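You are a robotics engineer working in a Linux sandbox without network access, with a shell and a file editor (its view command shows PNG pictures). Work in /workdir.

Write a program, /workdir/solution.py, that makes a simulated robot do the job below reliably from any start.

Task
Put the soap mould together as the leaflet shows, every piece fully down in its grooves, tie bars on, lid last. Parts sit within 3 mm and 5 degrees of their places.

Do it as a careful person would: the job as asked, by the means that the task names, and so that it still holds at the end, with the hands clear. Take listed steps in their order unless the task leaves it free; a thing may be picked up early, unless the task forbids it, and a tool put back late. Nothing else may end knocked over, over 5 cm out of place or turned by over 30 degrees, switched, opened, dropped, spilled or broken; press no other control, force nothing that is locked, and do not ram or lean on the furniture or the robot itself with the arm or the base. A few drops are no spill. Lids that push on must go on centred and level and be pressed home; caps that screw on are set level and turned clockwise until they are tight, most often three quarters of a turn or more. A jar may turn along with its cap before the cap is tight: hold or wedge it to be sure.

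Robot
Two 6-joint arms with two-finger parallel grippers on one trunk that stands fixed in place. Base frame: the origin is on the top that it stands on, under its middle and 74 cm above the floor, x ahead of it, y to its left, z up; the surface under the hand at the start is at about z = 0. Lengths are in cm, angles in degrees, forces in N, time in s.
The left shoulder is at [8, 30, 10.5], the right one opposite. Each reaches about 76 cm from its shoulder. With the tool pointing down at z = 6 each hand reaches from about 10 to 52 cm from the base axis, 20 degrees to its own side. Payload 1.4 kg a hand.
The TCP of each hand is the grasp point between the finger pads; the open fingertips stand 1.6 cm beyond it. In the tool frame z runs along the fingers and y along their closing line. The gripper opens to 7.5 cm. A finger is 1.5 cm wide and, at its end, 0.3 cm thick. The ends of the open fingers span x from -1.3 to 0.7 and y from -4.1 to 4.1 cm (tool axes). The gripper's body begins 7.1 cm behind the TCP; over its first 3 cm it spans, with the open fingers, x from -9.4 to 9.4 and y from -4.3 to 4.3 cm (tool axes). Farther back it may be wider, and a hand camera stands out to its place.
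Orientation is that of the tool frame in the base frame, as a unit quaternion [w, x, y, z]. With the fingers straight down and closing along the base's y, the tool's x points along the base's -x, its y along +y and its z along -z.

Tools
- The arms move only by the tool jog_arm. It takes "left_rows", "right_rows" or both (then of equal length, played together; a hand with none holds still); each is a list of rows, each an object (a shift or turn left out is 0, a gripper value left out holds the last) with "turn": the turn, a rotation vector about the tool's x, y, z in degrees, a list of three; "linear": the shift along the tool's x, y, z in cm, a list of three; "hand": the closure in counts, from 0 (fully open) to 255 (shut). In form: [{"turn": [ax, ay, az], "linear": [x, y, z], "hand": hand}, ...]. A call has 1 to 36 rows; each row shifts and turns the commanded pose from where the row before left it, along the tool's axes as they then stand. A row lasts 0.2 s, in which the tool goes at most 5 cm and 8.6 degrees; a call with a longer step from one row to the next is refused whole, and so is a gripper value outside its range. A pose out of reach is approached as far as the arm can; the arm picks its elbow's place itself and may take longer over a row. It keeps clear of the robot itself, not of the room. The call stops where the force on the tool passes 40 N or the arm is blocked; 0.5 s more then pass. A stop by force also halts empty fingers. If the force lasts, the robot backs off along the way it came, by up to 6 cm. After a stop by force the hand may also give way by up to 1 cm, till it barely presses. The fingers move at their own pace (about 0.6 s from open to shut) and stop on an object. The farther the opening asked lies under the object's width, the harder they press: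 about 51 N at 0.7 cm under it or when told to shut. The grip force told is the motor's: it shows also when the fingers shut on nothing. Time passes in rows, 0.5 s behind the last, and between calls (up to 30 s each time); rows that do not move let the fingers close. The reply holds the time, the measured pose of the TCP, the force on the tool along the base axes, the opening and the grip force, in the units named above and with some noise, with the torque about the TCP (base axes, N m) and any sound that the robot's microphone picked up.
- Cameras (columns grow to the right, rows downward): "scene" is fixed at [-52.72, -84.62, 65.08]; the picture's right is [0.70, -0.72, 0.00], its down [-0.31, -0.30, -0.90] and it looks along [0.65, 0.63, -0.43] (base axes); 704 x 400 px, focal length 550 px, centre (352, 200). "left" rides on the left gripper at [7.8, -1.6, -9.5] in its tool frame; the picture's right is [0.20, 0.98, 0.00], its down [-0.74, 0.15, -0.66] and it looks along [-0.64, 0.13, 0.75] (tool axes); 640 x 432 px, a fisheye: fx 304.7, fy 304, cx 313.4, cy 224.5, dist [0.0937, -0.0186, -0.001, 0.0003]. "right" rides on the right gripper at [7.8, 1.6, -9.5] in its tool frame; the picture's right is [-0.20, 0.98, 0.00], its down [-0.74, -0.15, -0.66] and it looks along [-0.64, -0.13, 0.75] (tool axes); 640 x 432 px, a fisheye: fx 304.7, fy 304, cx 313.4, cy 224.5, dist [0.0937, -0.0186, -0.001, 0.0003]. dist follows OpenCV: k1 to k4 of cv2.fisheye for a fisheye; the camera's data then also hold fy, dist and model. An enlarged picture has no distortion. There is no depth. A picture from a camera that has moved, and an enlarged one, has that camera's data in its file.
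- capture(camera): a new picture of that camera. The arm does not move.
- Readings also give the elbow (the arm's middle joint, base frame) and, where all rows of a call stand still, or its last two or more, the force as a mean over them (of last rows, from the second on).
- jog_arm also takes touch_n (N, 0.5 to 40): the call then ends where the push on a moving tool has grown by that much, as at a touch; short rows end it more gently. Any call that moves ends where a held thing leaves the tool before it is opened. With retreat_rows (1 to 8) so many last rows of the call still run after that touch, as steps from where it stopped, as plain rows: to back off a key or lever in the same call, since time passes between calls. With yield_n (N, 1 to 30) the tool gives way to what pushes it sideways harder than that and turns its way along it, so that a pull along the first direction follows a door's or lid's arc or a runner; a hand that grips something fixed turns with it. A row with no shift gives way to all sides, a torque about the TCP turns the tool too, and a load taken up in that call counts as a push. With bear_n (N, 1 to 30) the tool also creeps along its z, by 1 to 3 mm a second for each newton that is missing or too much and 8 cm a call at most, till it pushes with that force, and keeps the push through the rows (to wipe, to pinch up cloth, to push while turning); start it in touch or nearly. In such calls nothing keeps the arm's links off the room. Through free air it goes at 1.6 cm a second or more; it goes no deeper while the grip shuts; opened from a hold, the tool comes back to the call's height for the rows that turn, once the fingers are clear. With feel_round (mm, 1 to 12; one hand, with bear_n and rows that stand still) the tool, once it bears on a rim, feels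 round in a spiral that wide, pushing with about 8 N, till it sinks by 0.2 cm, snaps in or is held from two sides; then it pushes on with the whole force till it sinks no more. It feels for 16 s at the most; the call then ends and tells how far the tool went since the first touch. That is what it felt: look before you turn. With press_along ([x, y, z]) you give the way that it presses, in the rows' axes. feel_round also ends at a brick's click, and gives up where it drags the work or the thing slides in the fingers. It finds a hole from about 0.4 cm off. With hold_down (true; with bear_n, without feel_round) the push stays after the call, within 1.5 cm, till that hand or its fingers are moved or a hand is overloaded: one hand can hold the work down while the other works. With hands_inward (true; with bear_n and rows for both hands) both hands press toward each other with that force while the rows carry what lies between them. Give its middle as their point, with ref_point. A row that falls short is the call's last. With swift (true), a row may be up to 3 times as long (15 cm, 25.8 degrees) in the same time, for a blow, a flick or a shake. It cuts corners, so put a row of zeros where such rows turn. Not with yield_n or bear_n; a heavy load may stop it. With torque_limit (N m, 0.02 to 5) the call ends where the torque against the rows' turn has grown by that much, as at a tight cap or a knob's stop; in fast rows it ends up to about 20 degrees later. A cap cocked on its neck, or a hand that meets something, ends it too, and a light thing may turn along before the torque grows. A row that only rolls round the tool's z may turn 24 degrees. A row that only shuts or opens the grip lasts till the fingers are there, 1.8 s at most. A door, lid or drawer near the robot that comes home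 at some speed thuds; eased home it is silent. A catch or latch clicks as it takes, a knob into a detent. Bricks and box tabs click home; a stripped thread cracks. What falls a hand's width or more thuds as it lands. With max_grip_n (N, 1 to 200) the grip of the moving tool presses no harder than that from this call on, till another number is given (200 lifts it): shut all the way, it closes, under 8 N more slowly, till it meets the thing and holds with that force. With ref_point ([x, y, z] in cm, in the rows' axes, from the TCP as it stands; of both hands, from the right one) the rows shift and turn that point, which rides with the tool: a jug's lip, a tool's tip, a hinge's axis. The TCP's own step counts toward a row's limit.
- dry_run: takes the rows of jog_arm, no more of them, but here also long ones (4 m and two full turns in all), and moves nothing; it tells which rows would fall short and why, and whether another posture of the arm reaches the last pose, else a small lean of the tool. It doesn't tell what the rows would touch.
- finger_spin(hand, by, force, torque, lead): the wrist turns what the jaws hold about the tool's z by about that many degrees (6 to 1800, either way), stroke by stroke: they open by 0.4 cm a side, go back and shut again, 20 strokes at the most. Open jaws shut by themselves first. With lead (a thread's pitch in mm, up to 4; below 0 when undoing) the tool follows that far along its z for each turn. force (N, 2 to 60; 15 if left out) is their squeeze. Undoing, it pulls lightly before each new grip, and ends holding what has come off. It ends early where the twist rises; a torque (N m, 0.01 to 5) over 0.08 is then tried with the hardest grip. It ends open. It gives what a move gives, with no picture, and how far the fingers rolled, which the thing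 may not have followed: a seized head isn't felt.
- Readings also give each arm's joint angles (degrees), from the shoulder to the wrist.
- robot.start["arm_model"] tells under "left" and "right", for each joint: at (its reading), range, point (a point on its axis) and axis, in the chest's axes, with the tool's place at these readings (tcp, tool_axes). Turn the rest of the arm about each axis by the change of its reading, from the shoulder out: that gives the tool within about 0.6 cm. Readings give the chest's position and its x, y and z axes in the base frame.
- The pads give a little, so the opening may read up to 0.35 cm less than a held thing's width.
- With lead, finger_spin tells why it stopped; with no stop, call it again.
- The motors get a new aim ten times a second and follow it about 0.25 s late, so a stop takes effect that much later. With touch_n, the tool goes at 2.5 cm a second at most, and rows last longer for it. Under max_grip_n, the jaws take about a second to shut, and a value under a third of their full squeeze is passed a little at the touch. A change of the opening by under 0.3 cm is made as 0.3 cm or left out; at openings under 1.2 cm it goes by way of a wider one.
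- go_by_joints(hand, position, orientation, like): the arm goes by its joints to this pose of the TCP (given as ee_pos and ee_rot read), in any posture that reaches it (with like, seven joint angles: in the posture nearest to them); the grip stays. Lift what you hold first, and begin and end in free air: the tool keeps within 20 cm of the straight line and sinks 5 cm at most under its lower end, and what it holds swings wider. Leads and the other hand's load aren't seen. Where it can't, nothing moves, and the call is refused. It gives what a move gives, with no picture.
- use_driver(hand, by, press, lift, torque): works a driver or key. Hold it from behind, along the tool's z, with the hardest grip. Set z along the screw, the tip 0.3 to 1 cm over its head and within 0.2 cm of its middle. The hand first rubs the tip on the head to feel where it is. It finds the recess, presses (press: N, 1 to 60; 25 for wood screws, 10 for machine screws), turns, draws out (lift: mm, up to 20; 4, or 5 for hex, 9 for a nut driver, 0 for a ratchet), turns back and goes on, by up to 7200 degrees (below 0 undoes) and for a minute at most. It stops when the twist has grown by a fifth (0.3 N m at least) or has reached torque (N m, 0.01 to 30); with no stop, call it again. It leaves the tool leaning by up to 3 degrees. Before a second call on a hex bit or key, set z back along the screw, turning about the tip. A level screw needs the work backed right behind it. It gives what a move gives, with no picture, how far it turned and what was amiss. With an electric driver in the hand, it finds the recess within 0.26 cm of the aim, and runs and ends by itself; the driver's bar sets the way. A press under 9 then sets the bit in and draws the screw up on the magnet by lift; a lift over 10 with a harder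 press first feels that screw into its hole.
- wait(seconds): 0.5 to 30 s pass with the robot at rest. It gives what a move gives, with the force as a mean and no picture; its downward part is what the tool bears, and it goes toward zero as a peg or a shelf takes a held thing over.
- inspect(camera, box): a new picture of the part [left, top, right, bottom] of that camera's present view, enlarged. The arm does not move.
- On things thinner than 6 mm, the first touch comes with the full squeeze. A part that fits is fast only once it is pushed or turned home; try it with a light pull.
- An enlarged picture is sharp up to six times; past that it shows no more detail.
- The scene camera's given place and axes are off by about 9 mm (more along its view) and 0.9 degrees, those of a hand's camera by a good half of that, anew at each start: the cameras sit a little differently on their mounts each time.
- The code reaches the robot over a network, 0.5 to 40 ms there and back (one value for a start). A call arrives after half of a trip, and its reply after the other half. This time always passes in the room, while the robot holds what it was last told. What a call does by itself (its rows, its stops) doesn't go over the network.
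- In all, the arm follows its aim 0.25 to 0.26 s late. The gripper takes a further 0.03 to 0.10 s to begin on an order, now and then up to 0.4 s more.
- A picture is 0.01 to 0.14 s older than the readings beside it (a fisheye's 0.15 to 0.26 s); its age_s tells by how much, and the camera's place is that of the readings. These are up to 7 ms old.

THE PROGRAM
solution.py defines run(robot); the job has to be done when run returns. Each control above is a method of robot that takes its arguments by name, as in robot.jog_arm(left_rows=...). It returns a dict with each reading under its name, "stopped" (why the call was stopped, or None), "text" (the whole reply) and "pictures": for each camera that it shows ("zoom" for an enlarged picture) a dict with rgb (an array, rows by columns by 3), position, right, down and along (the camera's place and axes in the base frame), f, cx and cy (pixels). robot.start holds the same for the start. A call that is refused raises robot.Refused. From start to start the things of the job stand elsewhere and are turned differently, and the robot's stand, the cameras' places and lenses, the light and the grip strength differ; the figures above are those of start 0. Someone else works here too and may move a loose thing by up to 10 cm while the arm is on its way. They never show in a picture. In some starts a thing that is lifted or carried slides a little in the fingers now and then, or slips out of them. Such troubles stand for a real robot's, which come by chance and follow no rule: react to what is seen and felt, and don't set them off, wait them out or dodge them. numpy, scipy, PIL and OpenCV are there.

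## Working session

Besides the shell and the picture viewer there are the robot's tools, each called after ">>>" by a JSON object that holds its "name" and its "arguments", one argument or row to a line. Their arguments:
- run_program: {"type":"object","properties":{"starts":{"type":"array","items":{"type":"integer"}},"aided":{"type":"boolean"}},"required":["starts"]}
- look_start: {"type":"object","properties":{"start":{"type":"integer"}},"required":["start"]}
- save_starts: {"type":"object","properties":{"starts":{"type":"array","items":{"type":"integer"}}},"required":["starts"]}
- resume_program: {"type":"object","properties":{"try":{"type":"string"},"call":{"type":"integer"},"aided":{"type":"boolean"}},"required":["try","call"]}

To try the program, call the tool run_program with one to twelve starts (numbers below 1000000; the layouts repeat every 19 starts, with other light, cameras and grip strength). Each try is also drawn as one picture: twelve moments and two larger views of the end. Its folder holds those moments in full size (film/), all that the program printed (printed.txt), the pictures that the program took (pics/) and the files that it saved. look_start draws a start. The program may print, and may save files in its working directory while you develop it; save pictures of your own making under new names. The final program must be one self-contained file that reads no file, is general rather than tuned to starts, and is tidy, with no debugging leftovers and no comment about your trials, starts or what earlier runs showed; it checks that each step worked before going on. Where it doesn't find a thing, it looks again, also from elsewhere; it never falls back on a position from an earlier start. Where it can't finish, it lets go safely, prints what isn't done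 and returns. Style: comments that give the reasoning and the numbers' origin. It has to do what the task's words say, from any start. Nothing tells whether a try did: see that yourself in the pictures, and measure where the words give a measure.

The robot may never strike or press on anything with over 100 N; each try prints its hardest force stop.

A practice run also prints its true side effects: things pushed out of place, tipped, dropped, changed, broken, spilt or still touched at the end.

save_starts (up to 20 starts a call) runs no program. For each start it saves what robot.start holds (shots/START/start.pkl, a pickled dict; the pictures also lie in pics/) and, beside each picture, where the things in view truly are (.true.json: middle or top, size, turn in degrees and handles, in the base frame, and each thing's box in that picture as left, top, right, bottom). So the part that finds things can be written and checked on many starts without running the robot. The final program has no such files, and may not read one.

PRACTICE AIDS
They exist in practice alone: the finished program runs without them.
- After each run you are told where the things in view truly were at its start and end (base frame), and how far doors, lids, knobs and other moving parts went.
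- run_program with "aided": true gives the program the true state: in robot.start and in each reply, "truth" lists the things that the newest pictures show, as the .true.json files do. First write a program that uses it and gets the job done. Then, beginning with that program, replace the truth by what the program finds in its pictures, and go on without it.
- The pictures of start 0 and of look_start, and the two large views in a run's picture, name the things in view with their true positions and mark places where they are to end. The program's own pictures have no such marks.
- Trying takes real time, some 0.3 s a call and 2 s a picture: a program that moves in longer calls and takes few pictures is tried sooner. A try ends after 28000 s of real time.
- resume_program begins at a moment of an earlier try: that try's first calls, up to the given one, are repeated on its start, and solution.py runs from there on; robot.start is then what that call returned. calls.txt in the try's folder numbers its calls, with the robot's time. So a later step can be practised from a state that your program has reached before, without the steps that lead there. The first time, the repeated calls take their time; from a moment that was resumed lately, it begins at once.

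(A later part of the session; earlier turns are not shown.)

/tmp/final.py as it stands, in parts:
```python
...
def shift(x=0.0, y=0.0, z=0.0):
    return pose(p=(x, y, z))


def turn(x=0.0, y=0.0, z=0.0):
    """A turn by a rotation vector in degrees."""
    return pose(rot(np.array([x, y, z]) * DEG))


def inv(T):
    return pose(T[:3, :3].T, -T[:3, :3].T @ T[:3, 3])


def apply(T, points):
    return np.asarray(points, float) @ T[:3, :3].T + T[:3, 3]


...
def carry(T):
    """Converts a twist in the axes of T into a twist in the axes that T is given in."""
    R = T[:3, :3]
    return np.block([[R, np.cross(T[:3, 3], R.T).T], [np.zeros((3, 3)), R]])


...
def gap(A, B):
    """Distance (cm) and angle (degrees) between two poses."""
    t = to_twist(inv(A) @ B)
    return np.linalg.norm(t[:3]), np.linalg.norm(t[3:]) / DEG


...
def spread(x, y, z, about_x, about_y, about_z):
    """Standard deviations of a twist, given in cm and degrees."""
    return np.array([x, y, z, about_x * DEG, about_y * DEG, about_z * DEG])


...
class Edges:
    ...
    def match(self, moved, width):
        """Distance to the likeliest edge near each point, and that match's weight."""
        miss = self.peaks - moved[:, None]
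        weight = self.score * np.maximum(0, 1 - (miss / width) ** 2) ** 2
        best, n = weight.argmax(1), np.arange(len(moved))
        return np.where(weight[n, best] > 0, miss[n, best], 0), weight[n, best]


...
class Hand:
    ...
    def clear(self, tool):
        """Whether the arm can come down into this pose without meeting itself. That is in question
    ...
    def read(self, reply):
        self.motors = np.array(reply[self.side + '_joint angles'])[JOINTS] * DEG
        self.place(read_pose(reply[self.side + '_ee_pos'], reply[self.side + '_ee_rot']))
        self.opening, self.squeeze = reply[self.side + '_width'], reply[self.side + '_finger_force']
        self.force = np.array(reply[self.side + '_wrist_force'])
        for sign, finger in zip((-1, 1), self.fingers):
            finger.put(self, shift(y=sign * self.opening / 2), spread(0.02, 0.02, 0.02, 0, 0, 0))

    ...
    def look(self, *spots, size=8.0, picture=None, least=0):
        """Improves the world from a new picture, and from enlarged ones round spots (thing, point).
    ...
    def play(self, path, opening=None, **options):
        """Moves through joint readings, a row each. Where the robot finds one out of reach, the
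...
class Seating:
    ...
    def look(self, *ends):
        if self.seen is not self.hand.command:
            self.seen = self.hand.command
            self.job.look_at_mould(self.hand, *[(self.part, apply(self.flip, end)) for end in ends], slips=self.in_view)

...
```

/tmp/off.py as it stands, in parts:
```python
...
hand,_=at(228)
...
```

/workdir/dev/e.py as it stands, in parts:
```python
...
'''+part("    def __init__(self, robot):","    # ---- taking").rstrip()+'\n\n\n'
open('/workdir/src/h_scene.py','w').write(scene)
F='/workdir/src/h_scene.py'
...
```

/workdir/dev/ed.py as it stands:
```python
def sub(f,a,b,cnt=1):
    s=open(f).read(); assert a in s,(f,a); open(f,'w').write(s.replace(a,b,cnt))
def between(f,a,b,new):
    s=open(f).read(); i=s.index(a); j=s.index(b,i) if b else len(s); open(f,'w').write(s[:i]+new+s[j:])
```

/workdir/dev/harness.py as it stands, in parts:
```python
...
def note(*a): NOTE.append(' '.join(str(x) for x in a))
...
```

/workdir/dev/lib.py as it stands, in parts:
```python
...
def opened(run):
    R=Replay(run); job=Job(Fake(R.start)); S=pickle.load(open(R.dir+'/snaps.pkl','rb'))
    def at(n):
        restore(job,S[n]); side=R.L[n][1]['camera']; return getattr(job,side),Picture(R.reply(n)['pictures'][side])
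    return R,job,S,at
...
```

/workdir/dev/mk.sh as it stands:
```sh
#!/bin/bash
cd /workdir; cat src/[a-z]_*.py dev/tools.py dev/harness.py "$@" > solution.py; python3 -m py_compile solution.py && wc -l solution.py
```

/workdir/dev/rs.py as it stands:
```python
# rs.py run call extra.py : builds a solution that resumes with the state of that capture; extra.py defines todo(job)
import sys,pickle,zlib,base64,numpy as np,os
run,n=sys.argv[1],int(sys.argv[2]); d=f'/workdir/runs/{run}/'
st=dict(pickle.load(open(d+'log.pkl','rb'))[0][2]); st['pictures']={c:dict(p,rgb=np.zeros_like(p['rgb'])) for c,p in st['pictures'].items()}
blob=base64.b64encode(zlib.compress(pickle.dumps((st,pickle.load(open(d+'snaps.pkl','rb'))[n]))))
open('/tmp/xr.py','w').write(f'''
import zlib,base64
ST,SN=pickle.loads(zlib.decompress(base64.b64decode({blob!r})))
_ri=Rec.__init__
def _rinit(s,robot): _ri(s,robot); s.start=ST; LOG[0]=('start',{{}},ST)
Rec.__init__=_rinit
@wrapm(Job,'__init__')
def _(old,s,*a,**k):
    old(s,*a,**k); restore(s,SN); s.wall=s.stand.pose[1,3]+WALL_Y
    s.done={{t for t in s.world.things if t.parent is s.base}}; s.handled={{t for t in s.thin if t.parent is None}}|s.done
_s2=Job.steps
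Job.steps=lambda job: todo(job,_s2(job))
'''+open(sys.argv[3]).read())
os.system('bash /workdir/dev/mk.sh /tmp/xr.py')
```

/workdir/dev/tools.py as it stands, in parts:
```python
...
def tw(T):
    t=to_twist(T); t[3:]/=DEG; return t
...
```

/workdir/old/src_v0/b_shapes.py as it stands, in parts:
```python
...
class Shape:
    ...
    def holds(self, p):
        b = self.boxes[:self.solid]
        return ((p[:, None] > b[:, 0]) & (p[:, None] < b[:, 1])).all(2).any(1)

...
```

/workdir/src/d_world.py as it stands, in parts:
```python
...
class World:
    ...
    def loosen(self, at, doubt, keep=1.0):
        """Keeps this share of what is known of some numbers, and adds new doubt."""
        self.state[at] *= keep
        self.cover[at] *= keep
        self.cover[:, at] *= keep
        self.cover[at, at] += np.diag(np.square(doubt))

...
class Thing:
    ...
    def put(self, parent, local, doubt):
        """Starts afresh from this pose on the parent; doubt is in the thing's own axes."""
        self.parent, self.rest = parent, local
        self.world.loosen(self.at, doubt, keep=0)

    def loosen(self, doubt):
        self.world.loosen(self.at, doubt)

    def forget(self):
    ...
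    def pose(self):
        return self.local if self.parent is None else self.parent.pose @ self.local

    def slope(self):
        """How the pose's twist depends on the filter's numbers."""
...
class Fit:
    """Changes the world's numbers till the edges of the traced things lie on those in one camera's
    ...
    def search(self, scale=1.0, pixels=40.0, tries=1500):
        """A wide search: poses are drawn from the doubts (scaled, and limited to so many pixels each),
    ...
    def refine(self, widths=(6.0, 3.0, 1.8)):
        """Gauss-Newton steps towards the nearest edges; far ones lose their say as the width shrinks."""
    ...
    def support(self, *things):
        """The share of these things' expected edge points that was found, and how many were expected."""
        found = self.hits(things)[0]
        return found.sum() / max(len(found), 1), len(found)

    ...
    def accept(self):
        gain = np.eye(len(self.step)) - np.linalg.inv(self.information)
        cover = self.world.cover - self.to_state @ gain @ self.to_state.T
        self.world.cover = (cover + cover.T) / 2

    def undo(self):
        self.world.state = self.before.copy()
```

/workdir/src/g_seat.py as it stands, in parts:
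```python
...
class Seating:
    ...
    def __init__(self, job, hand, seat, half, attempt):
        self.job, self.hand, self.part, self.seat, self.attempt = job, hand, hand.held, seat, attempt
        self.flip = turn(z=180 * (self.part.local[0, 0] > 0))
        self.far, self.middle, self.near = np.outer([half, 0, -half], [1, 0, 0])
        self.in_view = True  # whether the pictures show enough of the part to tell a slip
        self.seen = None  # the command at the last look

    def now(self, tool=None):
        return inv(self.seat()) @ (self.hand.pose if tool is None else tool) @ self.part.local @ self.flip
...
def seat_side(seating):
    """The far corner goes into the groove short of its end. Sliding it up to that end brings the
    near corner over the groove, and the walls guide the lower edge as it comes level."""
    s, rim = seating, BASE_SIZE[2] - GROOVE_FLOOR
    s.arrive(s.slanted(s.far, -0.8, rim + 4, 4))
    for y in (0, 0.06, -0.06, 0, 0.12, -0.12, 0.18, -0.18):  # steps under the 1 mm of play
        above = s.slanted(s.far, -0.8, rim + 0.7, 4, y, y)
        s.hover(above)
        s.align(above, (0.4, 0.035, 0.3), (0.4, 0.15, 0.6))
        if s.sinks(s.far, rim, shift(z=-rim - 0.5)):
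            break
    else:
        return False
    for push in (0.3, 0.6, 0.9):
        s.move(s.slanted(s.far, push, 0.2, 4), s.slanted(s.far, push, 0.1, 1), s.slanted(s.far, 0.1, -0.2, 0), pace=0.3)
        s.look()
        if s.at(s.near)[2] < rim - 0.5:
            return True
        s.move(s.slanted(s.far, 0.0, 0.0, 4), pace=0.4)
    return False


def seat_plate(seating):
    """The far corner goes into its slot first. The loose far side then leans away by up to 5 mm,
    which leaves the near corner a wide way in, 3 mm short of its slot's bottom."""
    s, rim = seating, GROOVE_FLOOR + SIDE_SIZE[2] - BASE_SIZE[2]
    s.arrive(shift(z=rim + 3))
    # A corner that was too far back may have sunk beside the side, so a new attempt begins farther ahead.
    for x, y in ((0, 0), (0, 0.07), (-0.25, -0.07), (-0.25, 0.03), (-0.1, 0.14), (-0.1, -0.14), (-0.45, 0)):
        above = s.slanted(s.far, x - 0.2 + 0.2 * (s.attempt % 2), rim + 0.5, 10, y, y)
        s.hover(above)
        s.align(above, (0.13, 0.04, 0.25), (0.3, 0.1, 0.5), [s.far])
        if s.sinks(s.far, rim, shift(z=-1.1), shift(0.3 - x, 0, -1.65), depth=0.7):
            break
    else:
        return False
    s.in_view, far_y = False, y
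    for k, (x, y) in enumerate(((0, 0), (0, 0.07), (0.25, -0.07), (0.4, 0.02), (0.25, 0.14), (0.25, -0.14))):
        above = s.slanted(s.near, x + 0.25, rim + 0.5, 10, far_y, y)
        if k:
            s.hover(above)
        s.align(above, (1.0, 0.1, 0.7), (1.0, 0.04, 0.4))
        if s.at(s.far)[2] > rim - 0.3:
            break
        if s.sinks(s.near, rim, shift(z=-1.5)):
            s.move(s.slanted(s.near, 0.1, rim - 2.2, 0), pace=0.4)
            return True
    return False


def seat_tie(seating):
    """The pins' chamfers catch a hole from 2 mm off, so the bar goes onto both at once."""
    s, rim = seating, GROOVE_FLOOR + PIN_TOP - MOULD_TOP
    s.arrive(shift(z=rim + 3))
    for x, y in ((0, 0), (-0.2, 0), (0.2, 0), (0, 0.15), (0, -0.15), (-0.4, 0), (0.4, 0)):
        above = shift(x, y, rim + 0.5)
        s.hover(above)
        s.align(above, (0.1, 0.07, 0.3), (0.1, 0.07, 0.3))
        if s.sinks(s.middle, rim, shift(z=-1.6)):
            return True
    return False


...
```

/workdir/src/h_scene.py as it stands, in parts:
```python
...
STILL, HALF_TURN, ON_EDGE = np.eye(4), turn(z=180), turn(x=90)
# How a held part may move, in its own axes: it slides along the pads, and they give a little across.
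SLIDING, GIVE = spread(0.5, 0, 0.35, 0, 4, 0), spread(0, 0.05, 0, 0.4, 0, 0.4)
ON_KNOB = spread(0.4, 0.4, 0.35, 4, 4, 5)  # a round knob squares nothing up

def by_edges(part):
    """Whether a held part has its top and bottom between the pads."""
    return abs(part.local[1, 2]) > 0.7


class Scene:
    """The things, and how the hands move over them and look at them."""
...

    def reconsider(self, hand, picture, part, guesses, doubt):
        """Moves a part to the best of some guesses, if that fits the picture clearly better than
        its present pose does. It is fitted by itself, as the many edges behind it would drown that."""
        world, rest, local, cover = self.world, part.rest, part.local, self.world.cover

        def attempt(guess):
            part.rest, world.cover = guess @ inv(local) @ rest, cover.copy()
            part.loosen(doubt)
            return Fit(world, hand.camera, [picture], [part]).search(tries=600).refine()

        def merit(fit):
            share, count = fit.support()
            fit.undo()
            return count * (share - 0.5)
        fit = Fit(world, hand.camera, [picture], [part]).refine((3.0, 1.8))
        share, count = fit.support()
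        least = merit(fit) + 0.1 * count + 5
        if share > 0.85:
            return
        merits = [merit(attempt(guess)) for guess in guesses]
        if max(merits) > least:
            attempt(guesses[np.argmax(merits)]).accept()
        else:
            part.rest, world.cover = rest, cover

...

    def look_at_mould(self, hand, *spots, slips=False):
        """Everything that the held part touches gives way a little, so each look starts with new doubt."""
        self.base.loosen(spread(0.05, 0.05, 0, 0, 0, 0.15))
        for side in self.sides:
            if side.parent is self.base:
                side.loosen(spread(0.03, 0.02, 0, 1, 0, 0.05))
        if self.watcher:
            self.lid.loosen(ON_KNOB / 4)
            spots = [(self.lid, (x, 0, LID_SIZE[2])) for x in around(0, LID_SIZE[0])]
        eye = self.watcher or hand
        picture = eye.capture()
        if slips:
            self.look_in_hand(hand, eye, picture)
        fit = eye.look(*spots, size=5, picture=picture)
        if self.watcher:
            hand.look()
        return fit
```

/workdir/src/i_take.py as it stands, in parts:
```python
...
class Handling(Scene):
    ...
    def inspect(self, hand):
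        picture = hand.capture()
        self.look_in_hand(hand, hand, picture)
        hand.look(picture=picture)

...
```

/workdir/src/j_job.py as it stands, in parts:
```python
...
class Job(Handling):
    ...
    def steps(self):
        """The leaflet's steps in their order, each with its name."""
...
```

```bash
cd /workdir/src; python3 - <<'EOF'
exec(open('../dev/ed.py').read())
between('h_scene.py','# How a held part may move','ON_KNOB = ','''# How a held part may move, in its own axes: it sinks and tips between the pads, and seldom does more.
SLIDING, IN_HAND = spread(0.07, 0, 0.35, 0, 4, 0), spread(0.5, 0.05, 0.35, 0.4, 4, 0.4)
''')
sub('d_world.py','''    def loosen(self, doubt):
        self.world.loosen(self.at, doubt)
''','''    def loosen(self, doubt, pivot=(0, 0, 0)):
        """Adds doubt, with the turns about this point of the thing."""
        ways = carry(shift(*pivot)) * doubt
        self.world.cover[self.at, self.at] += ways @ ways.T
''')
between('h_scene.py','    def reconsider','    def look_at_mould','''    def reconsider(self, hand, picture, part, guesses, doubt, pivot=(0, 0, 0), enough=0.85):
        """Where a picture doesn't show enough of a part's edges, moves it to the best of some guesses, if
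        that fits clearly better. It is fitted by itself, as the many edges behind it would drown that."""
        world, rest, local, cover = self.world, part.rest, part.local, self.world.cover

        def attempt(guess):
            part.rest, world.cover = guess @ inv(local) @ rest, cover.copy()
            part.loosen(doubt, pivot)
            return Fit(world, hand.camera, [picture], [part]).search(tries=600).refine()

        def merit(fit):
            share, count = fit.support()
            fit.undo()
            return count * (share - 0.5)
        fit = Fit(world, hand.camera, [picture], [part]).refine((3.0, 1.8))
        share, count = fit.support()
        least = merit(fit) + 0.1 * count + 5
        if share > enough:
            return
        merits = [merit(attempt(guess)) for guess in guesses]
        if max(merits) > least:
            attempt(guesses[np.argmax(merits)]).accept()
        else:
            part.rest, world.cover = rest, cover

    def look_in_hand(self, hand, eye, picture):
        """Finds a held part anew if it has moved; the eye is the hand that took the picture. Seen nearly edge
        on, 1 mm across the pads looks like 6 mm along them, so a plain slide is tried before anything else."""
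        part = hand.held
        slides = np.array([pose(p=-drop * hand.pose[2, :3] * (1, 0, 1)) @ turn(y=tilt)
                           for drop in (0.2, 0.8, 1.4) for tilt in (0, -7, 7, -14, 14)])
        if part is not self.lid:
            self.reconsider(eye, picture, part, slides @ part.local, self.play_in_hand(part, SLIDING), inv(part.local)[:3, 3])
        self.reconsider(eye, picture, part, slides @ hand.gripped, self.play_in_hand(part),
                        enough=0.85 if part is self.lid else 0.6)

    def play_in_hand(self, part, play=IN_HAND):
        return ON_KNOB if part is self.lid else play[[0, 2, 1, 3, 5, 4]] if by_edges(part) else play

''')
EOF
cd ..; python3 /tmp/off.py | grep -v "^    (" | cut -c1-150; cat > dev/ih3.py <<'EOF'
exec(open('/workdir/dev/lib.py').read())
NM={'side':'grooved side','lid':'mould lid'}
LOGR=[]
_rc=Scene.reconsider
def rc(s,hand,picture,part,*a,**k):
    fit=Fit(s.world,hand.camera,[picture],[part]).refine((3.0,1.8)); sh=fit.support(); fit.undo(); b=part.local
    _rc(s,hand,picture,part,*a,**k); LOGR.append('%.2f%s'%(sh[0],'*' if gap(b,part.local)[0]>1e-6 else ''))
Scene.reconsider=rc
for run in sys.argv[1:]:
    R,job,S,at=opened(run); keys=sorted(S); holds=[]
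    notes=open(R.dir+'/note.txt').read().split('\n'); ev=[]
    for i,l in enumerate(notes):
        if 'inhand' in l:
            m=next(re.match(r'\s+look (\d+)',x) for x in notes[i:] if re.match(r'\s+look (\d+)',x)); ev.append(max(k for k in keys if k<=int(m.group(1))))
    for hi,side in enumerate(('left','right')):
        last=0
        for n in keys:
            k=S[n]['hands'][hi]['held']
            if k!=last and k: holds.append([])
            if k and R.L[n][1]['camera']==side: holds[-1].append(n)
            last=k
    for hold in holds:
        if len(hold)<4 or not set(hold[:4])&set(ev): continue
        try: at(hold[3])
        except TypeError: continue
        carried=None; out=[]
        for n in hold[:4]:
            h,p=at(n); part=h.held
            if part is job.lid: break
            if carried is not None:
                part.rest=h.camera.local@carried@inv(part.local)@part.rest
                job.world.loosen(part.at,np.zeros(6),0); job.world.cover[part.at,part.at]=cov
            LOGR.clear(); job.look_in_hand(h,h,p); h.look(picture=p); carried=inv(h.camera.local)@part.local
            J=part.slope()-carry(inv(carried))@h.camera.slope(); cov=J@job.world.cover@J.T
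            def off(): 
                g=inv(h.gripped)[:3,3]; t=tw(shift(*-g)@inv(h.gripped)@part.local@shift(*g)); s=np.sign(h.gripped[0,0])*-1
                return '%5.2f %5.2f %4.1f'%(t[0]*s,t[2],t[4]*s)
            out.append(off()+' '+','.join(LOGR))
        else:
            def err():
                tr=R.L[n][2].get('truth',[]); c=apply(part.pose,part.shape.bounds.mean(0)); os_=[o for o in tr if o['name']==NM.get(part.name,part.name)]
                if not os_: return ''
                o=min(os_,key=lambda o:np.linalg.norm(o['centre']-c)); return 'z %5.2f tilt %4.1f'%(c[2]-job.base.pose[2,3]-o['centre'][2],np.degrees(np.arccos(min(1,part.pose[2,2])))-o['tilt'])
            new=err(); at(hold[3]); h.look(picture=p)
            print(run[4:],hold[0],part.name[:4],' | '.join(out),'\n      new',new,'  old',err(),'  old pose',off(),flush=True)
EOF
(python3 dev/ih3.py 048_start101 048_start133 048_start134 048_start135 048_start137 048_start138 045_start119 047_start119 > /tmp/a.txt 2>&1 &  python3 dev/ih3.py 048_start140 048_start141 048_start142 048_start143 048_start144 051_start210 051_start213 > /tmp/b.txt 2>&1; wait); cat /tmp/a.txt /tmp/b.txt
```

```text
261 before inhand [0. 0. 0. 0. 0. 0.] far [-30.09 -20.12   8.81] near [-28.6  -25.26   8.94] c [ 22.74 -26.53  14.2 ] tilt 0.9
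   inhand inhand [0. 0. 0. 0. 0. 0.] far [-30.09 -20.12   8.81] near [-28.6  -25.26   8.94] c [ 22.74 -26.53  14.2 ] tilt 0.9
   after inhand [ 0.09  0.03  0.11  0.42 -0.88  0.1 ] far [-29.78 -20.28   8.94] near [-28.24 -25.5    8.91] c [ 22.78 -26.56  14.25] tilt 0.2
264 before inhand [ 0.09  0.03  0.11  0.42 -0.88  0.1 ] far [-0.39  0.04  9.69] near [-0.39 -0.16  9.78] c [20.09  9.97 15.06] tilt 0.6
   inhand inhand [ 0.37  0.02 -0.64  0.41 -5.38  0.07] far [-0.14  0.04  9.3 ] near [-0.11 -0.15  8.63] c [20.12 10.01 14.29] tilt 4.0
   after inhand [ 0.36  0.03 -0.62  0.43 -5.37  0.06] far [-0.05 -0.03  9.36] near [-0.02 -0.2   8.69] c [20.05 10.02 14.34] tilt 4.0
270 before inhand [ 0.36  0.03 -0.62  0.43 -5.37  0.06] far [0.59 0.13 6.14] near [0.71 0.02 7.66] c [20.62 11.22 12.19] tilt 9.2
   inhand inhand [ 0.64  0.02 -0.94  0.47 -7.93  0.01] far [0.81 0.12 6.01] near [0.88 0.03 7.11] c [20.67 11.28 11.86] tilt 6.6
   after inhand [ 0.64  0.02 -0.96  0.51 -7.92 -0.05] far [0.8  0.09 5.94] near [0.86 0.01 7.05] c [20.7  11.24 11.8 ] tilt 6.6
277 before inhand [ 0.64  0.02 -0.96  0.51 -7.92 -0.05] far [0.   0.08 5.86] near [0.15 0.14 7.55] c [20.33 10.78 11.99] tilt 10.2
   inhand inhand [ 0.64  0.02 -0.96  0.51 -7.92 -0.05] far [0.   0.08 5.86] near [0.15 0.14 7.55] c [20.33 10.78 11.99] tilt 10.2
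   after inhand [ 0.65  0.02 -0.97  0.53 -7.93 -0.07] far [-0.09 -0.19  5.91] near [ 0.06 -0.08  7.6 ] c [20.46 10.74 12.04] tilt 10.2
287 before inhand [ 0.65  0.02 -0.97  0.53 -7.93 -0.07] far [ 0.01 -0.12  6.81] near [ 0.08 -0.05  7.92] c [20.38 10.66 12.67] tilt 6.7
   inhand inhand [ 0.65  0.02 -0.97  0.53 -7.93 -0.07] far [ 0.01 -0.12  6.81] near [ 0.08 -0.05  7.92] c [20.38 10.66 12.67] tilt 6.7
   after inhand [ 0.65  0.02 -0.97  0.55 -7.95 -0.07] far [0.09 0.11 6.79] near [0.16 0.16 7.91] c [20.25 10.71 12.65] tilt 6.8
289 before inhand [ 0.65  0.02 -0.97  0.55 -7.95 -0.07] far [-0.02 -0.05  5.03] near [0.25 0.03 7.28] c [20.52 10.9  11.4 ] tilt 13.6
   inhand inhand [ 0.65  0.02 -0.97  0.55 -7.95 -0.07] far [-0.02 -0.05  5.03] near [0.25 0.03 7.28] c [20.52 10.9  11.4 ] tilt 13.6
   after inhand [ 0.66  0.02 -0.98  0.56 -7.97 -0.08] far [-0.01 -0.03  4.97] near [0.25 0.01 7.21] c [20.49 10.9  11.34] tilt 13.5
start101 132 end   0.17  0.23 -1.1 0.54*,0.83 |  0.32  0.15 -0.3 0.19,0.19* |  0.29  0.15 -0.3 0.23,0.23* |  0.30  0.16 -0.5 0.34,0.34* 
      new z -0.02 tilt -0.8   old z  0.04 tilt -1.3   old pose  0.22  0.21 -0.9
start101 548 tie  -0.03  0.36 -0.4 0.38*,0.84 | -0.00  0.34 -0.5 0.16*,0.77 | -0.00  0.35 -0.5 0.19*,0.81 | -0.05  0.36 -0.3 0.17*,0.83 
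      new z  0.14 tilt  1.2   old z  0.15 tilt -0.7   old pose -0.04  0.37 -0.4
start133 112 end   0.11  0.10 -0.3 0.73,0.73 |  0.15  0.08 -0.1 0.54*,0.86 |  0.15  0.09 -0.4 0.44*,0.76 |  0.20  0.08 -0.4 0.53*,0.83 
      new z -0.07 tilt -1.0   old z -0.08 tilt -0.7   old pose  0.14  0.07 -0.1
start133 159 end   0.12 -0.18 -2.7 0.69*,0.87 |  0.15 -0.22 -1.6 0.53*,0.74 |  0.28 -0.28 -1.6 0.48*,0.74 |  0.26 -0.27 -1.6 0.49*,0.80 
      new z -0.05 tilt -0.0   old z -0.01 tilt -0.8   old pose  0.16 -0.21 -2.4
start133 364 divi  0.12 -0.28 -1.7 0.68*,0.86 |  0.12 -0.60 -3.8 0.66*,0.83 |  0.10 -0.58 -4.0 0.69*,0.87 |  0.02 -0.50 -5.2 0.61*,0.81 
      new z  0.12 tilt -2.1   old z -0.02 tilt -0.5   old pose  0.13 -0.63 -3.6
start137 137 end   0.16  0.05 -0.1 0.76,0.76 | -0.12 -0.22 -4.1 0.44*,0.87 |  0.07 -0.25 -4.0 0.62*,0.79 |  0.17 -0.30 -4.0 0.43*,0.76 
      new z -0.00 tilt -1.3   old z  0.13 tilt -1.4   old pose -0.16 -0.20 -4.2
start138 142 end   0.20  0.04 -0.7 0.87,0.87 |  0.11 -0.35 -3.5 0.47*,0.78 |  0.25 -0.45 -3.1 0.32*,0.90 |  0.24 -0.49 -2.5 0.33*,0.91 
      new z -0.24 tilt  0.6   old z  0.11 tilt -1.4   old pose -0.02 -0.20 -4.4
start138 179 end   0.22  0.08 -0.9 0.88,0.88 | -0.03  0.04 -0.3 0.79,0.79 |  0.05 -0.09 -4.8 0.44*,0.79 |  0.14 -0.17 -4.1 0.32*,0.73 
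      new z  0.09 tilt -1.7   old z -0.01 tilt -1.2   old pose  0.24 -0.26 -3.5
start138 222 divi  0.21 -0.53 -0.7 0.41*,0.87 |  0.19 -0.50 -1.3 0.30*,0.87 |  0.19 -0.48 -1.6 0.37*,0.86 |  0.12 -0.40 -2.1 0.33*,0.79 
      new z -0.02 tilt -1.5   old z -0.13 tilt -0.9   old pose  0.20 -0.49 -1.6
start138 322 divi  0.15 -0.00  0.7 0.88,0.88 |  0.10 -0.55 -4.3 0.36*,0.90 |  0.05 -0.51 -4.5 0.66*,0.85 |  0.06 -0.49 -4.5 0.64*,0.84 
      new z -0.04 tilt -0.6   old z -0.13 tilt -0.4   old pose  0.10 -0.56 -4.2
Traceback (most recent call last):
  File "/workdir/dev/ih3.py", line 44, in <module>
    new=err(); at(hold[3]); h.look(picture=p)
  File "/workdir/dev/ih3.py", line 43, in err
    o=min(os_,key=lambda o:np.linalg.norm(o['centre']-c)); return 'z %5.2f tilt %4.1f'%(c[2]-job.base.pose[2,3]-o['centre'][2],np.degrees(np.arccos(min(1,part.pose[2,2])))-o['tilt'])
                                                                                             ^^^^^^^^^^^^^
  File "/workdir/src/d_world.py", line 81, in pose
    return self.local if self.parent is None else self.parent.pose @ self.local
           ^^^^^^^^^^
  File "/workdir/src/d_world.py", line 77, in local
    return self.rest @ from_twist(self.world.state[self.at])
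           ~~~~~~~~~~^~~~~~~~~~~~~~~~~~~~~~~~~~~~~~~~~~~~~~~
ValueError: matmul: Input operand 0 does not have enough dimensions (has 0, gufunc core with signature (n?,k),(k,m?)->(n?,m?) requires 1)
start140 94 side  0.10  0.22 -0.2 0.78*,0.97 |  0.15  0.20 -0.3 0.26*,0.82 |  0.15  0.19 -0.3 0.26*,0.84 |  0.15  0.19 -0.3 0.26*,0.84 
      new z  0.09 tilt -0.4   old z  0.09 tilt -0.3   old pose  0.10  0.22 -0.2
start141 280 divi  0.11  0.17 -1.0 0.85,0.85 |  0.01 -0.01  0.0 0.77,0.77 | -0.10 -0.20  1.3 0.66,0.66 | -0.29 -0.19 -1.6 0.54*,0.84 
      new z  0.18 tilt  1.0   old z  0.05 tilt -1.1   old pose  0.15 -0.21 -3.6
start142 124 end   0.20  0.21 -0.2 0.60*,0.95 |  0.05  0.22  0.1 0.28*,0.83 | -0.09  0.26  0.1 0.26*,0.86 | -0.13  0.29 -0.0 0.27*,0.83 
      new z  0.09 tilt -0.8   old z -0.04 tilt -0.8   old pose  0.26  0.20 -0.1
start142 221 divi  0.23 -0.02 -0.7 0.88,0.88 |  0.21 -0.49 -3.0 0.25*,0.91 |  0.18 -0.46 -3.5 0.35*,0.91 |  0.12 -0.41 -3.9 0.35*,0.89 
      new z  0.15 tilt -1.4   old z  0.02 tilt -0.3   old pose  0.25 -0.53 -2.8
start143 85 side -0.03  0.05 -0.0 0.95,0.95 | -0.02 -0.29 -0.4 0.46*,0.92 | -0.04 -0.23 -0.5 0.19*,0.92 | -0.03 -0.22 -0.5 0.18*,0.92 
      new z  0.04 tilt -0.5   old z  0.03 tilt -0.2   old pose -0.12 -0.20 -0.2
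start143 122 end  -0.01 -0.24 -3.7 0.63*,0.78 |  0.07 -0.36 -2.7 0.47*,0.85 |  0.21 -0.48 -1.6 0.55*,0.86 |  0.21 -0.48 -1.6 0.45*,0.85 
      new z  0.01 tilt -0.5   old z  0.30 tilt -2.8   old pose -0.02 -0.22 -3.8
start143 176 end   0.22  0.03 -0.6 0.61*,0.93 |  0.19 -0.30 -2.9 0.34*,0.82 |  0.11 -0.22 -3.6 0.33*,0.76 |  0.04 -0.13 -4.2 0.27*,0.77 
      new z  0.21 tilt -1.8   old z -0.08 tilt -0.1   old pose  0.27 -0.38 -2.3
start143 252 divi  0.10  0.03 -0.6 0.84,0.84 | -0.01 -0.22 -4.1 0.57*,0.84 |  0.00 -0.19 -3.3 0.36*,0.81 | -0.10 -0.06 -4.3 0.28*,0.86 
      new z  0.32 tilt -2.5   old z -0.06 tilt -0.1   old pose  0.15 -0.39 -1.7
start144 173 end   0.17  0.02 -0.2 0.77,0.77 |  0.02  0.02  0.3 0.40*,0.78 | -0.23  0.06  0.7 0.31*,0.74 |  0.20  0.01 -0.2 0.26*,0.55* 
      new z -0.11 tilt  0.1   old z -0.06 tilt -0.2   old pose  0.15  0.06 -0.5
start144 480 tie   0.04  0.08  0.2 0.76*,0.99 |  0.05  0.07 -0.0 0.36*,0.90 |  0.11 -0.05 -0.8 0.40*,0.76 |  0.14 -0.09 -0.9 0.24*,0.78 
      new z -0.11 tilt  1.0   old z  0.04 tilt -1.5   old pose  0.04  0.09  0.2
start210 92 side -0.13 -1.28 -0.2 0.26*,0.88 | -0.09 -1.31 -0.2 0.46*,0.97 | -0.10 -1.29 -0.2 0.43*,0.94 | -0.12 -1.29 -0.1 0.35*,0.96 
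      new z  0.15 tilt -0.2   old z  0.12 tilt -0.3   old pose -0.14 -1.27 -0.2
start210 324 divi  0.11  0.02 -0.9 0.88,0.88 |  0.08 -0.18 -2.3 0.71*,0.89 |  0.31 -0.89 -3.3 0.26*,0.78 |  0.15 -0.70 -4.6 0.29*,0.72 
      new z  0.09 tilt -0.8   old z -0.03 tilt -0.0   old pose  0.19 -0.79 -3.8
start213 52 side  0.05 -0.01 -0.2 0.60*,0.90 |  0.08 -0.63 -0.9 0.42*,0.91 |  0.07 -0.62 -0.9 0.23*,0.91 |  0.09 -0.64 -0.9 0.26*,0.89 
      new z  0.01 tilt  0.2   old z  0.00 tilt  0.1   old pose  0.08 -0.62 -0.8
start213 151 end   0.22 -0.04 -0.3 0.76,0.76 | -0.15 -0.96 -5.2 0.39*,0.81 |  0.09 -0.94 -6.2 0.46*,0.85 |  0.14 -0.98 -6.2 0.48*,0.86 
      new z -0.04 tilt -0.2   old z  0.11 tilt  0.9   old pose -0.23 -0.89 -5.0
start213 190 end   0.21  0.06 -0.3 0.71*,0.93 |  0.18  0.08  0.1 0.39,0.39* | -0.14  0.14  0.2 0.46,0.46* | -0.49  0.19  0.4 0.19*,0.79 
      new z  0.17 tilt  0.2   old z -0.12 tilt -0.7   old pose  0.22  0.06 -0.3
```

```bash
cd /workdir; python3 - <<'EOF'
exec(open('dev/ed.py').read())
between('dev/ih3.py','                part.rest=h.camera','            LOGR.clear()','''                part.put(h,h.camera.local@carried,np.zeros(6))
                link=np.eye(len(job.world.state)); link[part.at]=0; link[part.at,h.camera.at]=carry(inv(carried))
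                job.world.cover=link@job.world.cover@link.T; job.world.cover[part.at,part.at]+=cov
''')
sub('dev/ih3.py',"J=part.slope()-carry(inv(carried))@h.camera.slope()","J=part.slope()-carry(inv(carried))@h.camera.slope()")
sub('dev/ih3.py',"if not os_: return ''","if not os_ or not job.base.known: return ''")
EOF
(python3 dev/ih3.py 048_start101 048_start133 048_start134 048_start135 048_start137 048_start138 045_start119 047_start119 > /tmp/a.txt 2>&1 &  python3 dev/ih3.py 048_start140 048_start141 048_start142 048_start143 048_start144 051_start210 051_start213 > /tmp/b.txt 2>&1; wait); cat /tmp/a.txt /tmp/b.txt
```

```text
start101 132 end   0.17  0.23 -1.1 0.54*,0.83 |  0.21  0.21 -0.9 0.79,0.79 |  0.22  0.20 -0.7 0.76,0.76 |  0.23  0.19 -0.7 0.80,0.80 
      new z  0.03 tilt -1.0   old z  0.04 tilt -1.3   old pose  0.22  0.21 -0.9
start101 548 tie  -0.03  0.36 -0.4 0.38*,0.84 | -0.03  0.36 -0.4 0.82,0.82 | -0.03  0.36 -0.4 0.83,0.83 | -0.03  0.36 -0.4 0.80,0.80 
      new z  0.15 tilt -0.9   old z  0.15 tilt -0.7   old pose -0.04  0.37 -0.4
start133 112 end   0.11  0.10 -0.3 0.73,0.73 |  0.14  0.06 -0.1 0.78,0.78 |  0.14  0.07 -0.1 0.72,0.72 |  0.13  0.07 -0.2 0.74,0.74 
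      new z -0.07 tilt -0.7   old z -0.08 tilt -0.7   old pose  0.14  0.07 -0.1
start133 159 end   0.12 -0.18 -2.7 0.69*,0.87 |  0.13 -0.18 -2.7 0.79,0.79 |  0.14 -0.19 -2.6 0.68,0.68 |  0.19 -0.23 -1.7 0.68*,0.85 
      new z -0.04 tilt -0.1   old z -0.01 tilt -0.8   old pose  0.16 -0.21 -2.4
start133 364 divi  0.12 -0.28 -1.7 0.68*,0.86 |  0.16 -0.65 -3.4 0.45*,0.81 |  0.15 -0.65 -3.5 0.86,0.86 |  0.15 -0.64 -3.5 0.86,0.86 
      new z -0.04 tilt -0.4   old z -0.02 tilt -0.5   old pose  0.13 -0.63 -3.6
start137 137 end   0.16  0.05 -0.1 0.76,0.76 |  0.09 -0.28 -4.3 0.56*,0.81 |  0.10 -0.28 -4.3 0.67,0.67 |  0.09 -0.27 -4.3 0.71,0.71 
      new z  0.00 tilt -1.6   old z  0.13 tilt -1.4   old pose -0.16 -0.20 -4.2
start138 142 end   0.20  0.04 -0.7 0.87,0.87 |  0.20 -0.42 -3.1 0.45*,0.75 |  0.18 -0.40 -3.2 0.91,0.91 |  0.16 -0.38 -3.2 0.89,0.89 
      new z -0.10 tilt -0.2   old z  0.11 tilt -1.4   old pose -0.02 -0.20 -4.4
start138 179 end   0.22  0.08 -0.9 0.88,0.88 |  0.21  0.09 -1.0 0.78,0.78 |  0.25 -0.27 -3.5 0.35*,0.78 |  0.25 -0.27 -3.5 0.76,0.76 
      new z -0.02 tilt -1.1   old z -0.01 tilt -1.2   old pose  0.24 -0.26 -3.5
start138 222 divi  0.21 -0.53 -0.7 0.41*,0.87 |  0.23 -0.54 -0.6 0.84,0.84 |  0.24 -0.54 -0.6 0.86,0.86 |  0.23 -0.54 -0.7 0.85,0.85 
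      new z -0.18 tilt -0.0   old z -0.13 tilt -0.9   old pose  0.20 -0.49 -1.6
start138 322 divi  0.15 -0.00  0.7 0.88,0.88 |  0.15 -0.62 -3.9 0.39*,0.86 |  0.14 -0.60 -4.0 0.84,0.84 |  0.13 -0.60 -4.0 0.84,0.84 
      new z -0.17 tilt -0.1   old z -0.13 tilt -0.4   old pose  0.10 -0.56 -4.2
start119 34 side -0.18 -0.13 -7.9 0.25*,0.81 | -0.17 -0.14 -7.9 0.80,0.80 | -0.17 -0.15 -7.9 0.74,0.74 | -0.17 -0.14 -7.9 0.94,0.94 
      new    old    old pose -0.19 -0.12 -7.8
start119 23 side  0.17 -0.32  0.1 0.27*,0.89 |  0.16 -0.29  0.0 0.93,0.93 |  0.14 -0.29  0.1 0.77,0.77 |  0.15 -0.29  0.1 0.77,0.77 
      new z  0.22 tilt  0.7   old z  0.19 tilt  0.0   old pose  0.15 -0.30 -0.0
start119 82 side  0.04 -0.42 -0.6 0.44*,0.97 |  0.04 -0.42 -0.6 0.95,0.95 |  0.04 -0.42 -0.6 0.97,0.97 |  0.04 -0.43 -0.6 0.90,0.90 
      new z  0.10 tilt  0.0   old z  0.10 tilt  0.0   old pose  0.04 -0.42 -0.6
start140 94 side  0.10  0.22 -0.2 0.78*,0.97 |  0.09  0.23 -0.2 0.81,0.81 |  0.10  0.23 -0.2 0.83,0.83 |  0.10  0.23 -0.2 0.83,0.83 
      new z  0.09 tilt -0.3   old z  0.09 tilt -0.3   old pose  0.10  0.22 -0.2
start141 280 divi  0.11  0.17 -1.0 0.85,0.85 |  0.08  0.20 -1.2 0.86,0.86 |  0.11 -0.17 -3.7 0.50*,0.83 |  0.11 -0.18 -3.7 0.83,0.83 
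      new z  0.08 tilt -1.1   old z  0.05 tilt -1.1   old pose  0.15 -0.21 -3.6
start142 124 end   0.20  0.21 -0.2 0.60*,0.95 |  0.23  0.20 -0.2 0.83,0.83 |  0.24  0.20 -0.1 0.82,0.82 |  0.25  0.20 -0.1 0.86,0.86 
      new z -0.04 tilt -0.8   old z -0.04 tilt -0.8   old pose  0.26  0.20 -0.1
start142 221 divi  0.23 -0.02 -0.7 0.88,0.88 |  0.25 -0.51 -2.8 0.48*,0.91 |  0.25 -0.52 -2.7 0.85,0.85 |  0.25 -0.53 -2.7 0.85,0.85 
      new z  0.01 tilt -0.2   old z  0.02 tilt -0.3   old pose  0.25 -0.53 -2.8
start143 85 side -0.03  0.05 -0.0 0.95,0.95 | -0.06 -0.28 -0.1 0.41*,0.92 | -0.11 -0.22 -0.2 0.93,0.93 | -0.12 -0.20 -0.2 0.92,0.92 
      new z  0.04 tilt -0.2   old z  0.03 tilt -0.2   old pose -0.12 -0.20 -0.2
start143 122 end  -0.01 -0.24 -3.7 0.63*,0.78 | -0.01 -0.24 -3.7 0.86,0.86 | -0.01 -0.24 -3.7 0.81,0.81 | -0.01 -0.23 -3.7 0.82,0.82 
      new z  0.29 tilt -2.7   old z  0.30 tilt -2.8   old pose -0.02 -0.22 -3.8
start143 176 end   0.22  0.03 -0.6 0.61*,0.93 |  0.29 -0.41 -2.7 0.40*,0.83 |  0.29 -0.41 -2.7 0.76,0.76 |  0.29 -0.41 -2.7 0.76,0.76 
      new z -0.11 tilt -0.5   old z -0.08 tilt -0.1   old pose  0.27 -0.38 -2.3
start143 252 divi  0.10  0.03 -0.6 0.84,0.84 |  0.13 -0.36 -1.9 0.53*,0.87 |  0.14 -0.37 -1.8 0.87,0.87 |  0.14 -0.37 -1.8 0.87,0.87 
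      new z -0.04 tilt -0.2   old z -0.06 tilt -0.1   old pose  0.15 -0.39 -1.7
start144 173 end   0.17  0.02 -0.2 0.77,0.77 |  0.20  0.01 -0.1 0.82,0.82 |  0.19  0.02 -0.2 0.82,0.82 |  0.19  0.02 -0.2 0.83,0.83 
      new z -0.11 tilt  0.1   old z -0.06 tilt -0.2   old pose  0.15  0.06 -0.5
start144 480 tie   0.04  0.08  0.2 0.76*,0.99 |  0.03  0.09  0.2 0.87,0.87 |  0.04  0.08  0.1 0.89,0.89 |  0.04  0.08  0.1 0.91,0.91 
      new z  0.03 tilt -1.4   old z  0.04 tilt -1.5   old pose  0.04  0.09  0.2
start210 92 side -0.13 -1.28 -0.2 0.26*,0.88 | -0.13 -1.28 -0.2 0.95,0.95 | -0.13 -1.28 -0.2 0.93,0.93 | -0.13 -1.28 -0.2 0.93,0.93 
      new z  0.12 tilt -0.3   old z  0.12 tilt -0.3   old pose -0.14 -1.27 -0.2
start210 324 divi  0.11  0.02 -0.9 0.88,0.88 |  0.11 -0.22 -2.1 0.63*,0.87 |  0.10 -0.69 -4.5 0.46*,0.84 |  0.10 -0.70 -4.5 0.83,0.83 
      new z  0.08 tilt -0.7   old z -0.03 tilt -0.0   old pose  0.19 -0.79 -3.8
start213 52 side  0.05 -0.01 -0.2 0.60*,0.90 |  0.08 -0.61 -1.1 0.17*,0.89 |  0.09 -0.62 -1.0 0.87,0.87 |  0.09 -0.62 -1.0 0.87,0.87 
      new z  0.01 tilt  0.0   old z  0.00 tilt  0.1   old pose  0.08 -0.62 -0.8
start213 151 end   0.22 -0.04 -0.3 0.76,0.76 |  0.24 -1.08 -5.9 0.42*,0.79 |  0.18 -1.06 -5.9 0.79,0.79 |  0.20 -1.07 -5.9 0.82,0.82 
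      new z -0.17 tilt  0.1   old z  0.11 tilt  0.9   old pose -0.23 -0.89 -5.0
start213 190 end   0.21  0.06 -0.3 0.71*,0.93 |  0.21  0.06 -0.3 0.92,0.92 |  0.22  0.06 -0.3 0.70,0.70 |  0.22  0.06 -0.3 0.86,0.86 
      new z -0.12 tilt -0.7   old z -0.12 tilt -0.7   old pose  0.22  0.06 -0.3
```

```bash
cd /workdir/src; python3 - <<'EOF'
exec(open('../dev/ed.py').read())
sub('g_seat.py','''        self.seen = None  # the command at the last look
''','''        self.seen = None  # the command at the last look
        self.higher = 0.3 * min(attempt, 2)  # a new attempt allows for a part that hangs lower than it looks
''')
sub('g_seat.py','rim + 0.7, 4, y, y)','rim + 0.7 + s.higher, 4, y, y)')
sub('g_seat.py','shift(z=-rim - 0.5))','shift(z=-rim - 0.5 - s.higher))')
sub('g_seat.py','(s.attempt % 2), rim + 0.5, 10','(s.attempt % 2), rim + 0.5 + s.higher, 10')
sub('g_seat.py','shift(z=-1.1), shift(0.3 - x, 0, -1.65), depth','shift(z=-1.1 - s.higher), shift(0.3 - x, 0, -1.65 - s.higher), depth')
sub('g_seat.py','above = shift(x, y, rim + 0.5)','above = shift(x, y, rim + 0.5 + s.higher)')
sub('g_seat.py','shift(z=-1.6))','shift(z=-1.6 - s.higher))')
EOF
cd ..; cat /tmp/todo.py; cat > /tmp/todo.py <<'EOF'
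def todo(job,steps):
    def sync():
        h=job.right; h.read(ROB[0].r.start); h.command=h.reading; h.trail=np.eye(4); job.left.read(ROB[0].r.start); job.left.command=job.left.reading
        job.base.loosen(spread(.2,.2,0,0,0,.7)); job.inspect(h)
    return [('sync',sync)]+steps[7:9]
EOF
python3 dev/rs.py 051_start213 228 /tmp/todo.py
```

```text
CAP[0]=250
def todo(job,S): return S[2:4]
2361 solution.py
```

>>> {"name": "resume_program", "arguments": {
  "try": "050_start213",
  "call": 228,
  "aided": true
}}

```text
start 213: the program ran to its end; ended at 371 s after 80 calls; force stops 0; side effects: none; picture: runs/054_start213/film.png
truly, at the start (base frame, cm): soap mould base middle [30.3, 7.3, 1.3], turned -172.0 degrees; grooved side middle [40.7, 49.6, 6.0], turned -7.0 degrees; grooved side middle [40.1, 44.2, 6.0], turned 173.0 degrees; mould lid middle [38.9, 33.9, 3.4], turned -7.0 degrees; end board middle [50.5, -26.5, 4.4], turned 0.0 degrees; end board middle [45.9, -26.5, 4.4], turned 0.0 degrees; divider middle [41.3, -26.5, 4.2], turned 0.0 degrees; divider middle [36.7, -26.5, 4.2], turned 0.0 degrees; divider middle [32.1, -26.5, 4.2], turned 0.0 degrees; divider middle [27.5, -26.5, 4.2], turned 0.0 degrees; divider middle [22.9, -26.5, 4.2], turned 0.0 degrees; tie bar middle [24.7, -36.0, 2.2], turned 103.0 degrees; tie bar middle [21.4, -42.3, 2.2], turned 95.0 degrees; soap mould dividers board middle [36.5, -31.5, 1.5], turned -90.0 degrees; soap mould sides board middle [39.6, 39.7, 1.5], turned -97.0 degrees; leaflet middle [64.5, 2.0, 13.3], turned -90.0 degrees
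truly, at the end (base frame, cm): soap mould base middle [27.2, 6.3, 1.3], turned 148.0 degrees; grooved side middle [29.9, 10.5, 5.8], turned -32.0 degrees; grooved side middle [24.5, 2.2, 5.8], turned 148.0 degrees; mould lid middle [38.9, 33.9, 3.4], turned -6.0 degrees; end board middle [38.7, -0.9, 5.6], turned -33.0 degrees; end board middle [15.8, 13.6, 5.6], turned -33.0 degrees; divider middle [41.3, -26.5, 4.2], turned 0.0 degrees; divider middle [36.7, -26.5, 4.2], turned 0.0 degrees; divider middle [32.1, -26.5, 4.2], turned 0.0 degrees; divider middle [23.5, 8.7, 5.4], turned -33.0 degrees; divider middle [19.8, 11.1, 5.4], turned -33.0 degrees; tie bar middle [24.7, -36.0, 2.2], turned 103.0 degrees; tie bar middle [21.4, -42.3, 2.2], turned 95.0 degrees; soap mould sides board middle [39.6, 39.7, 1.5], turned -96.0 degrees; leaflet middle [64.5, 2.0, 13.3], turned -90.0 degrees; soap mould dividers board middle [36.5, -31.5, 1.5], turned -90.0 degrees
SLID 4 divider [ 0.33 -0.01 -0.78  0.07 -4.71  0.03]
SLID 9 divider [ 0.02 -0.   -0.39 -0.09 -0.65 -0.1 ]
The soap mould is put together.
d++28 d++51
```

```bash
cd /workdir; bash dev/mk.sh; cat dev/fin.py | head -30
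```

```text
2344 solution.py
# last true pose of each piece relative to the base
import sys,pickle,numpy as np
for run in sys.argv[1:]:
    L=pickle.load(open(f'/workdir/runs/{run}/log.pkl','rb')); last={}
    for i,(n,a,r) in enumerate(L):
        tr=r.get('truth') if n=='capture' else None
        if not tr: continue
        b=[o for o in tr if o['name']=='soap mould base']
        if not b: continue
        b=b[0]; y=np.radians((b['yaw']+90+30)%180-90-30); c,s=np.cos(y),np.sin(y)
        for o in tr:
            if o['name'] in('divider','end board','tie bar','grooved side','mould lid'):
                d=np.array(o['centre'])-b['centre']; p=(c*d[0]+s*d[1],-s*d[0]+c*d[1])
                if abs(p[0])<17 and abs(p[1])<6.5 and o['centre'][2]<10.6:
                    key=(o['name'][0],int(round(p[1]/4.9)) if o['name'][0]=='g' else int(round(p[0]/4.45)))
                    last[key]=(i,p,o['centre'][2],o['tilt'])
    print(run,' '.join('%s%d:%.1f%s'%(k[0],k[1],v[2],'' if min(v[3],180-v[3])<2 else '/%d'%v[3]) for k,v in sorted(last.items())))
```

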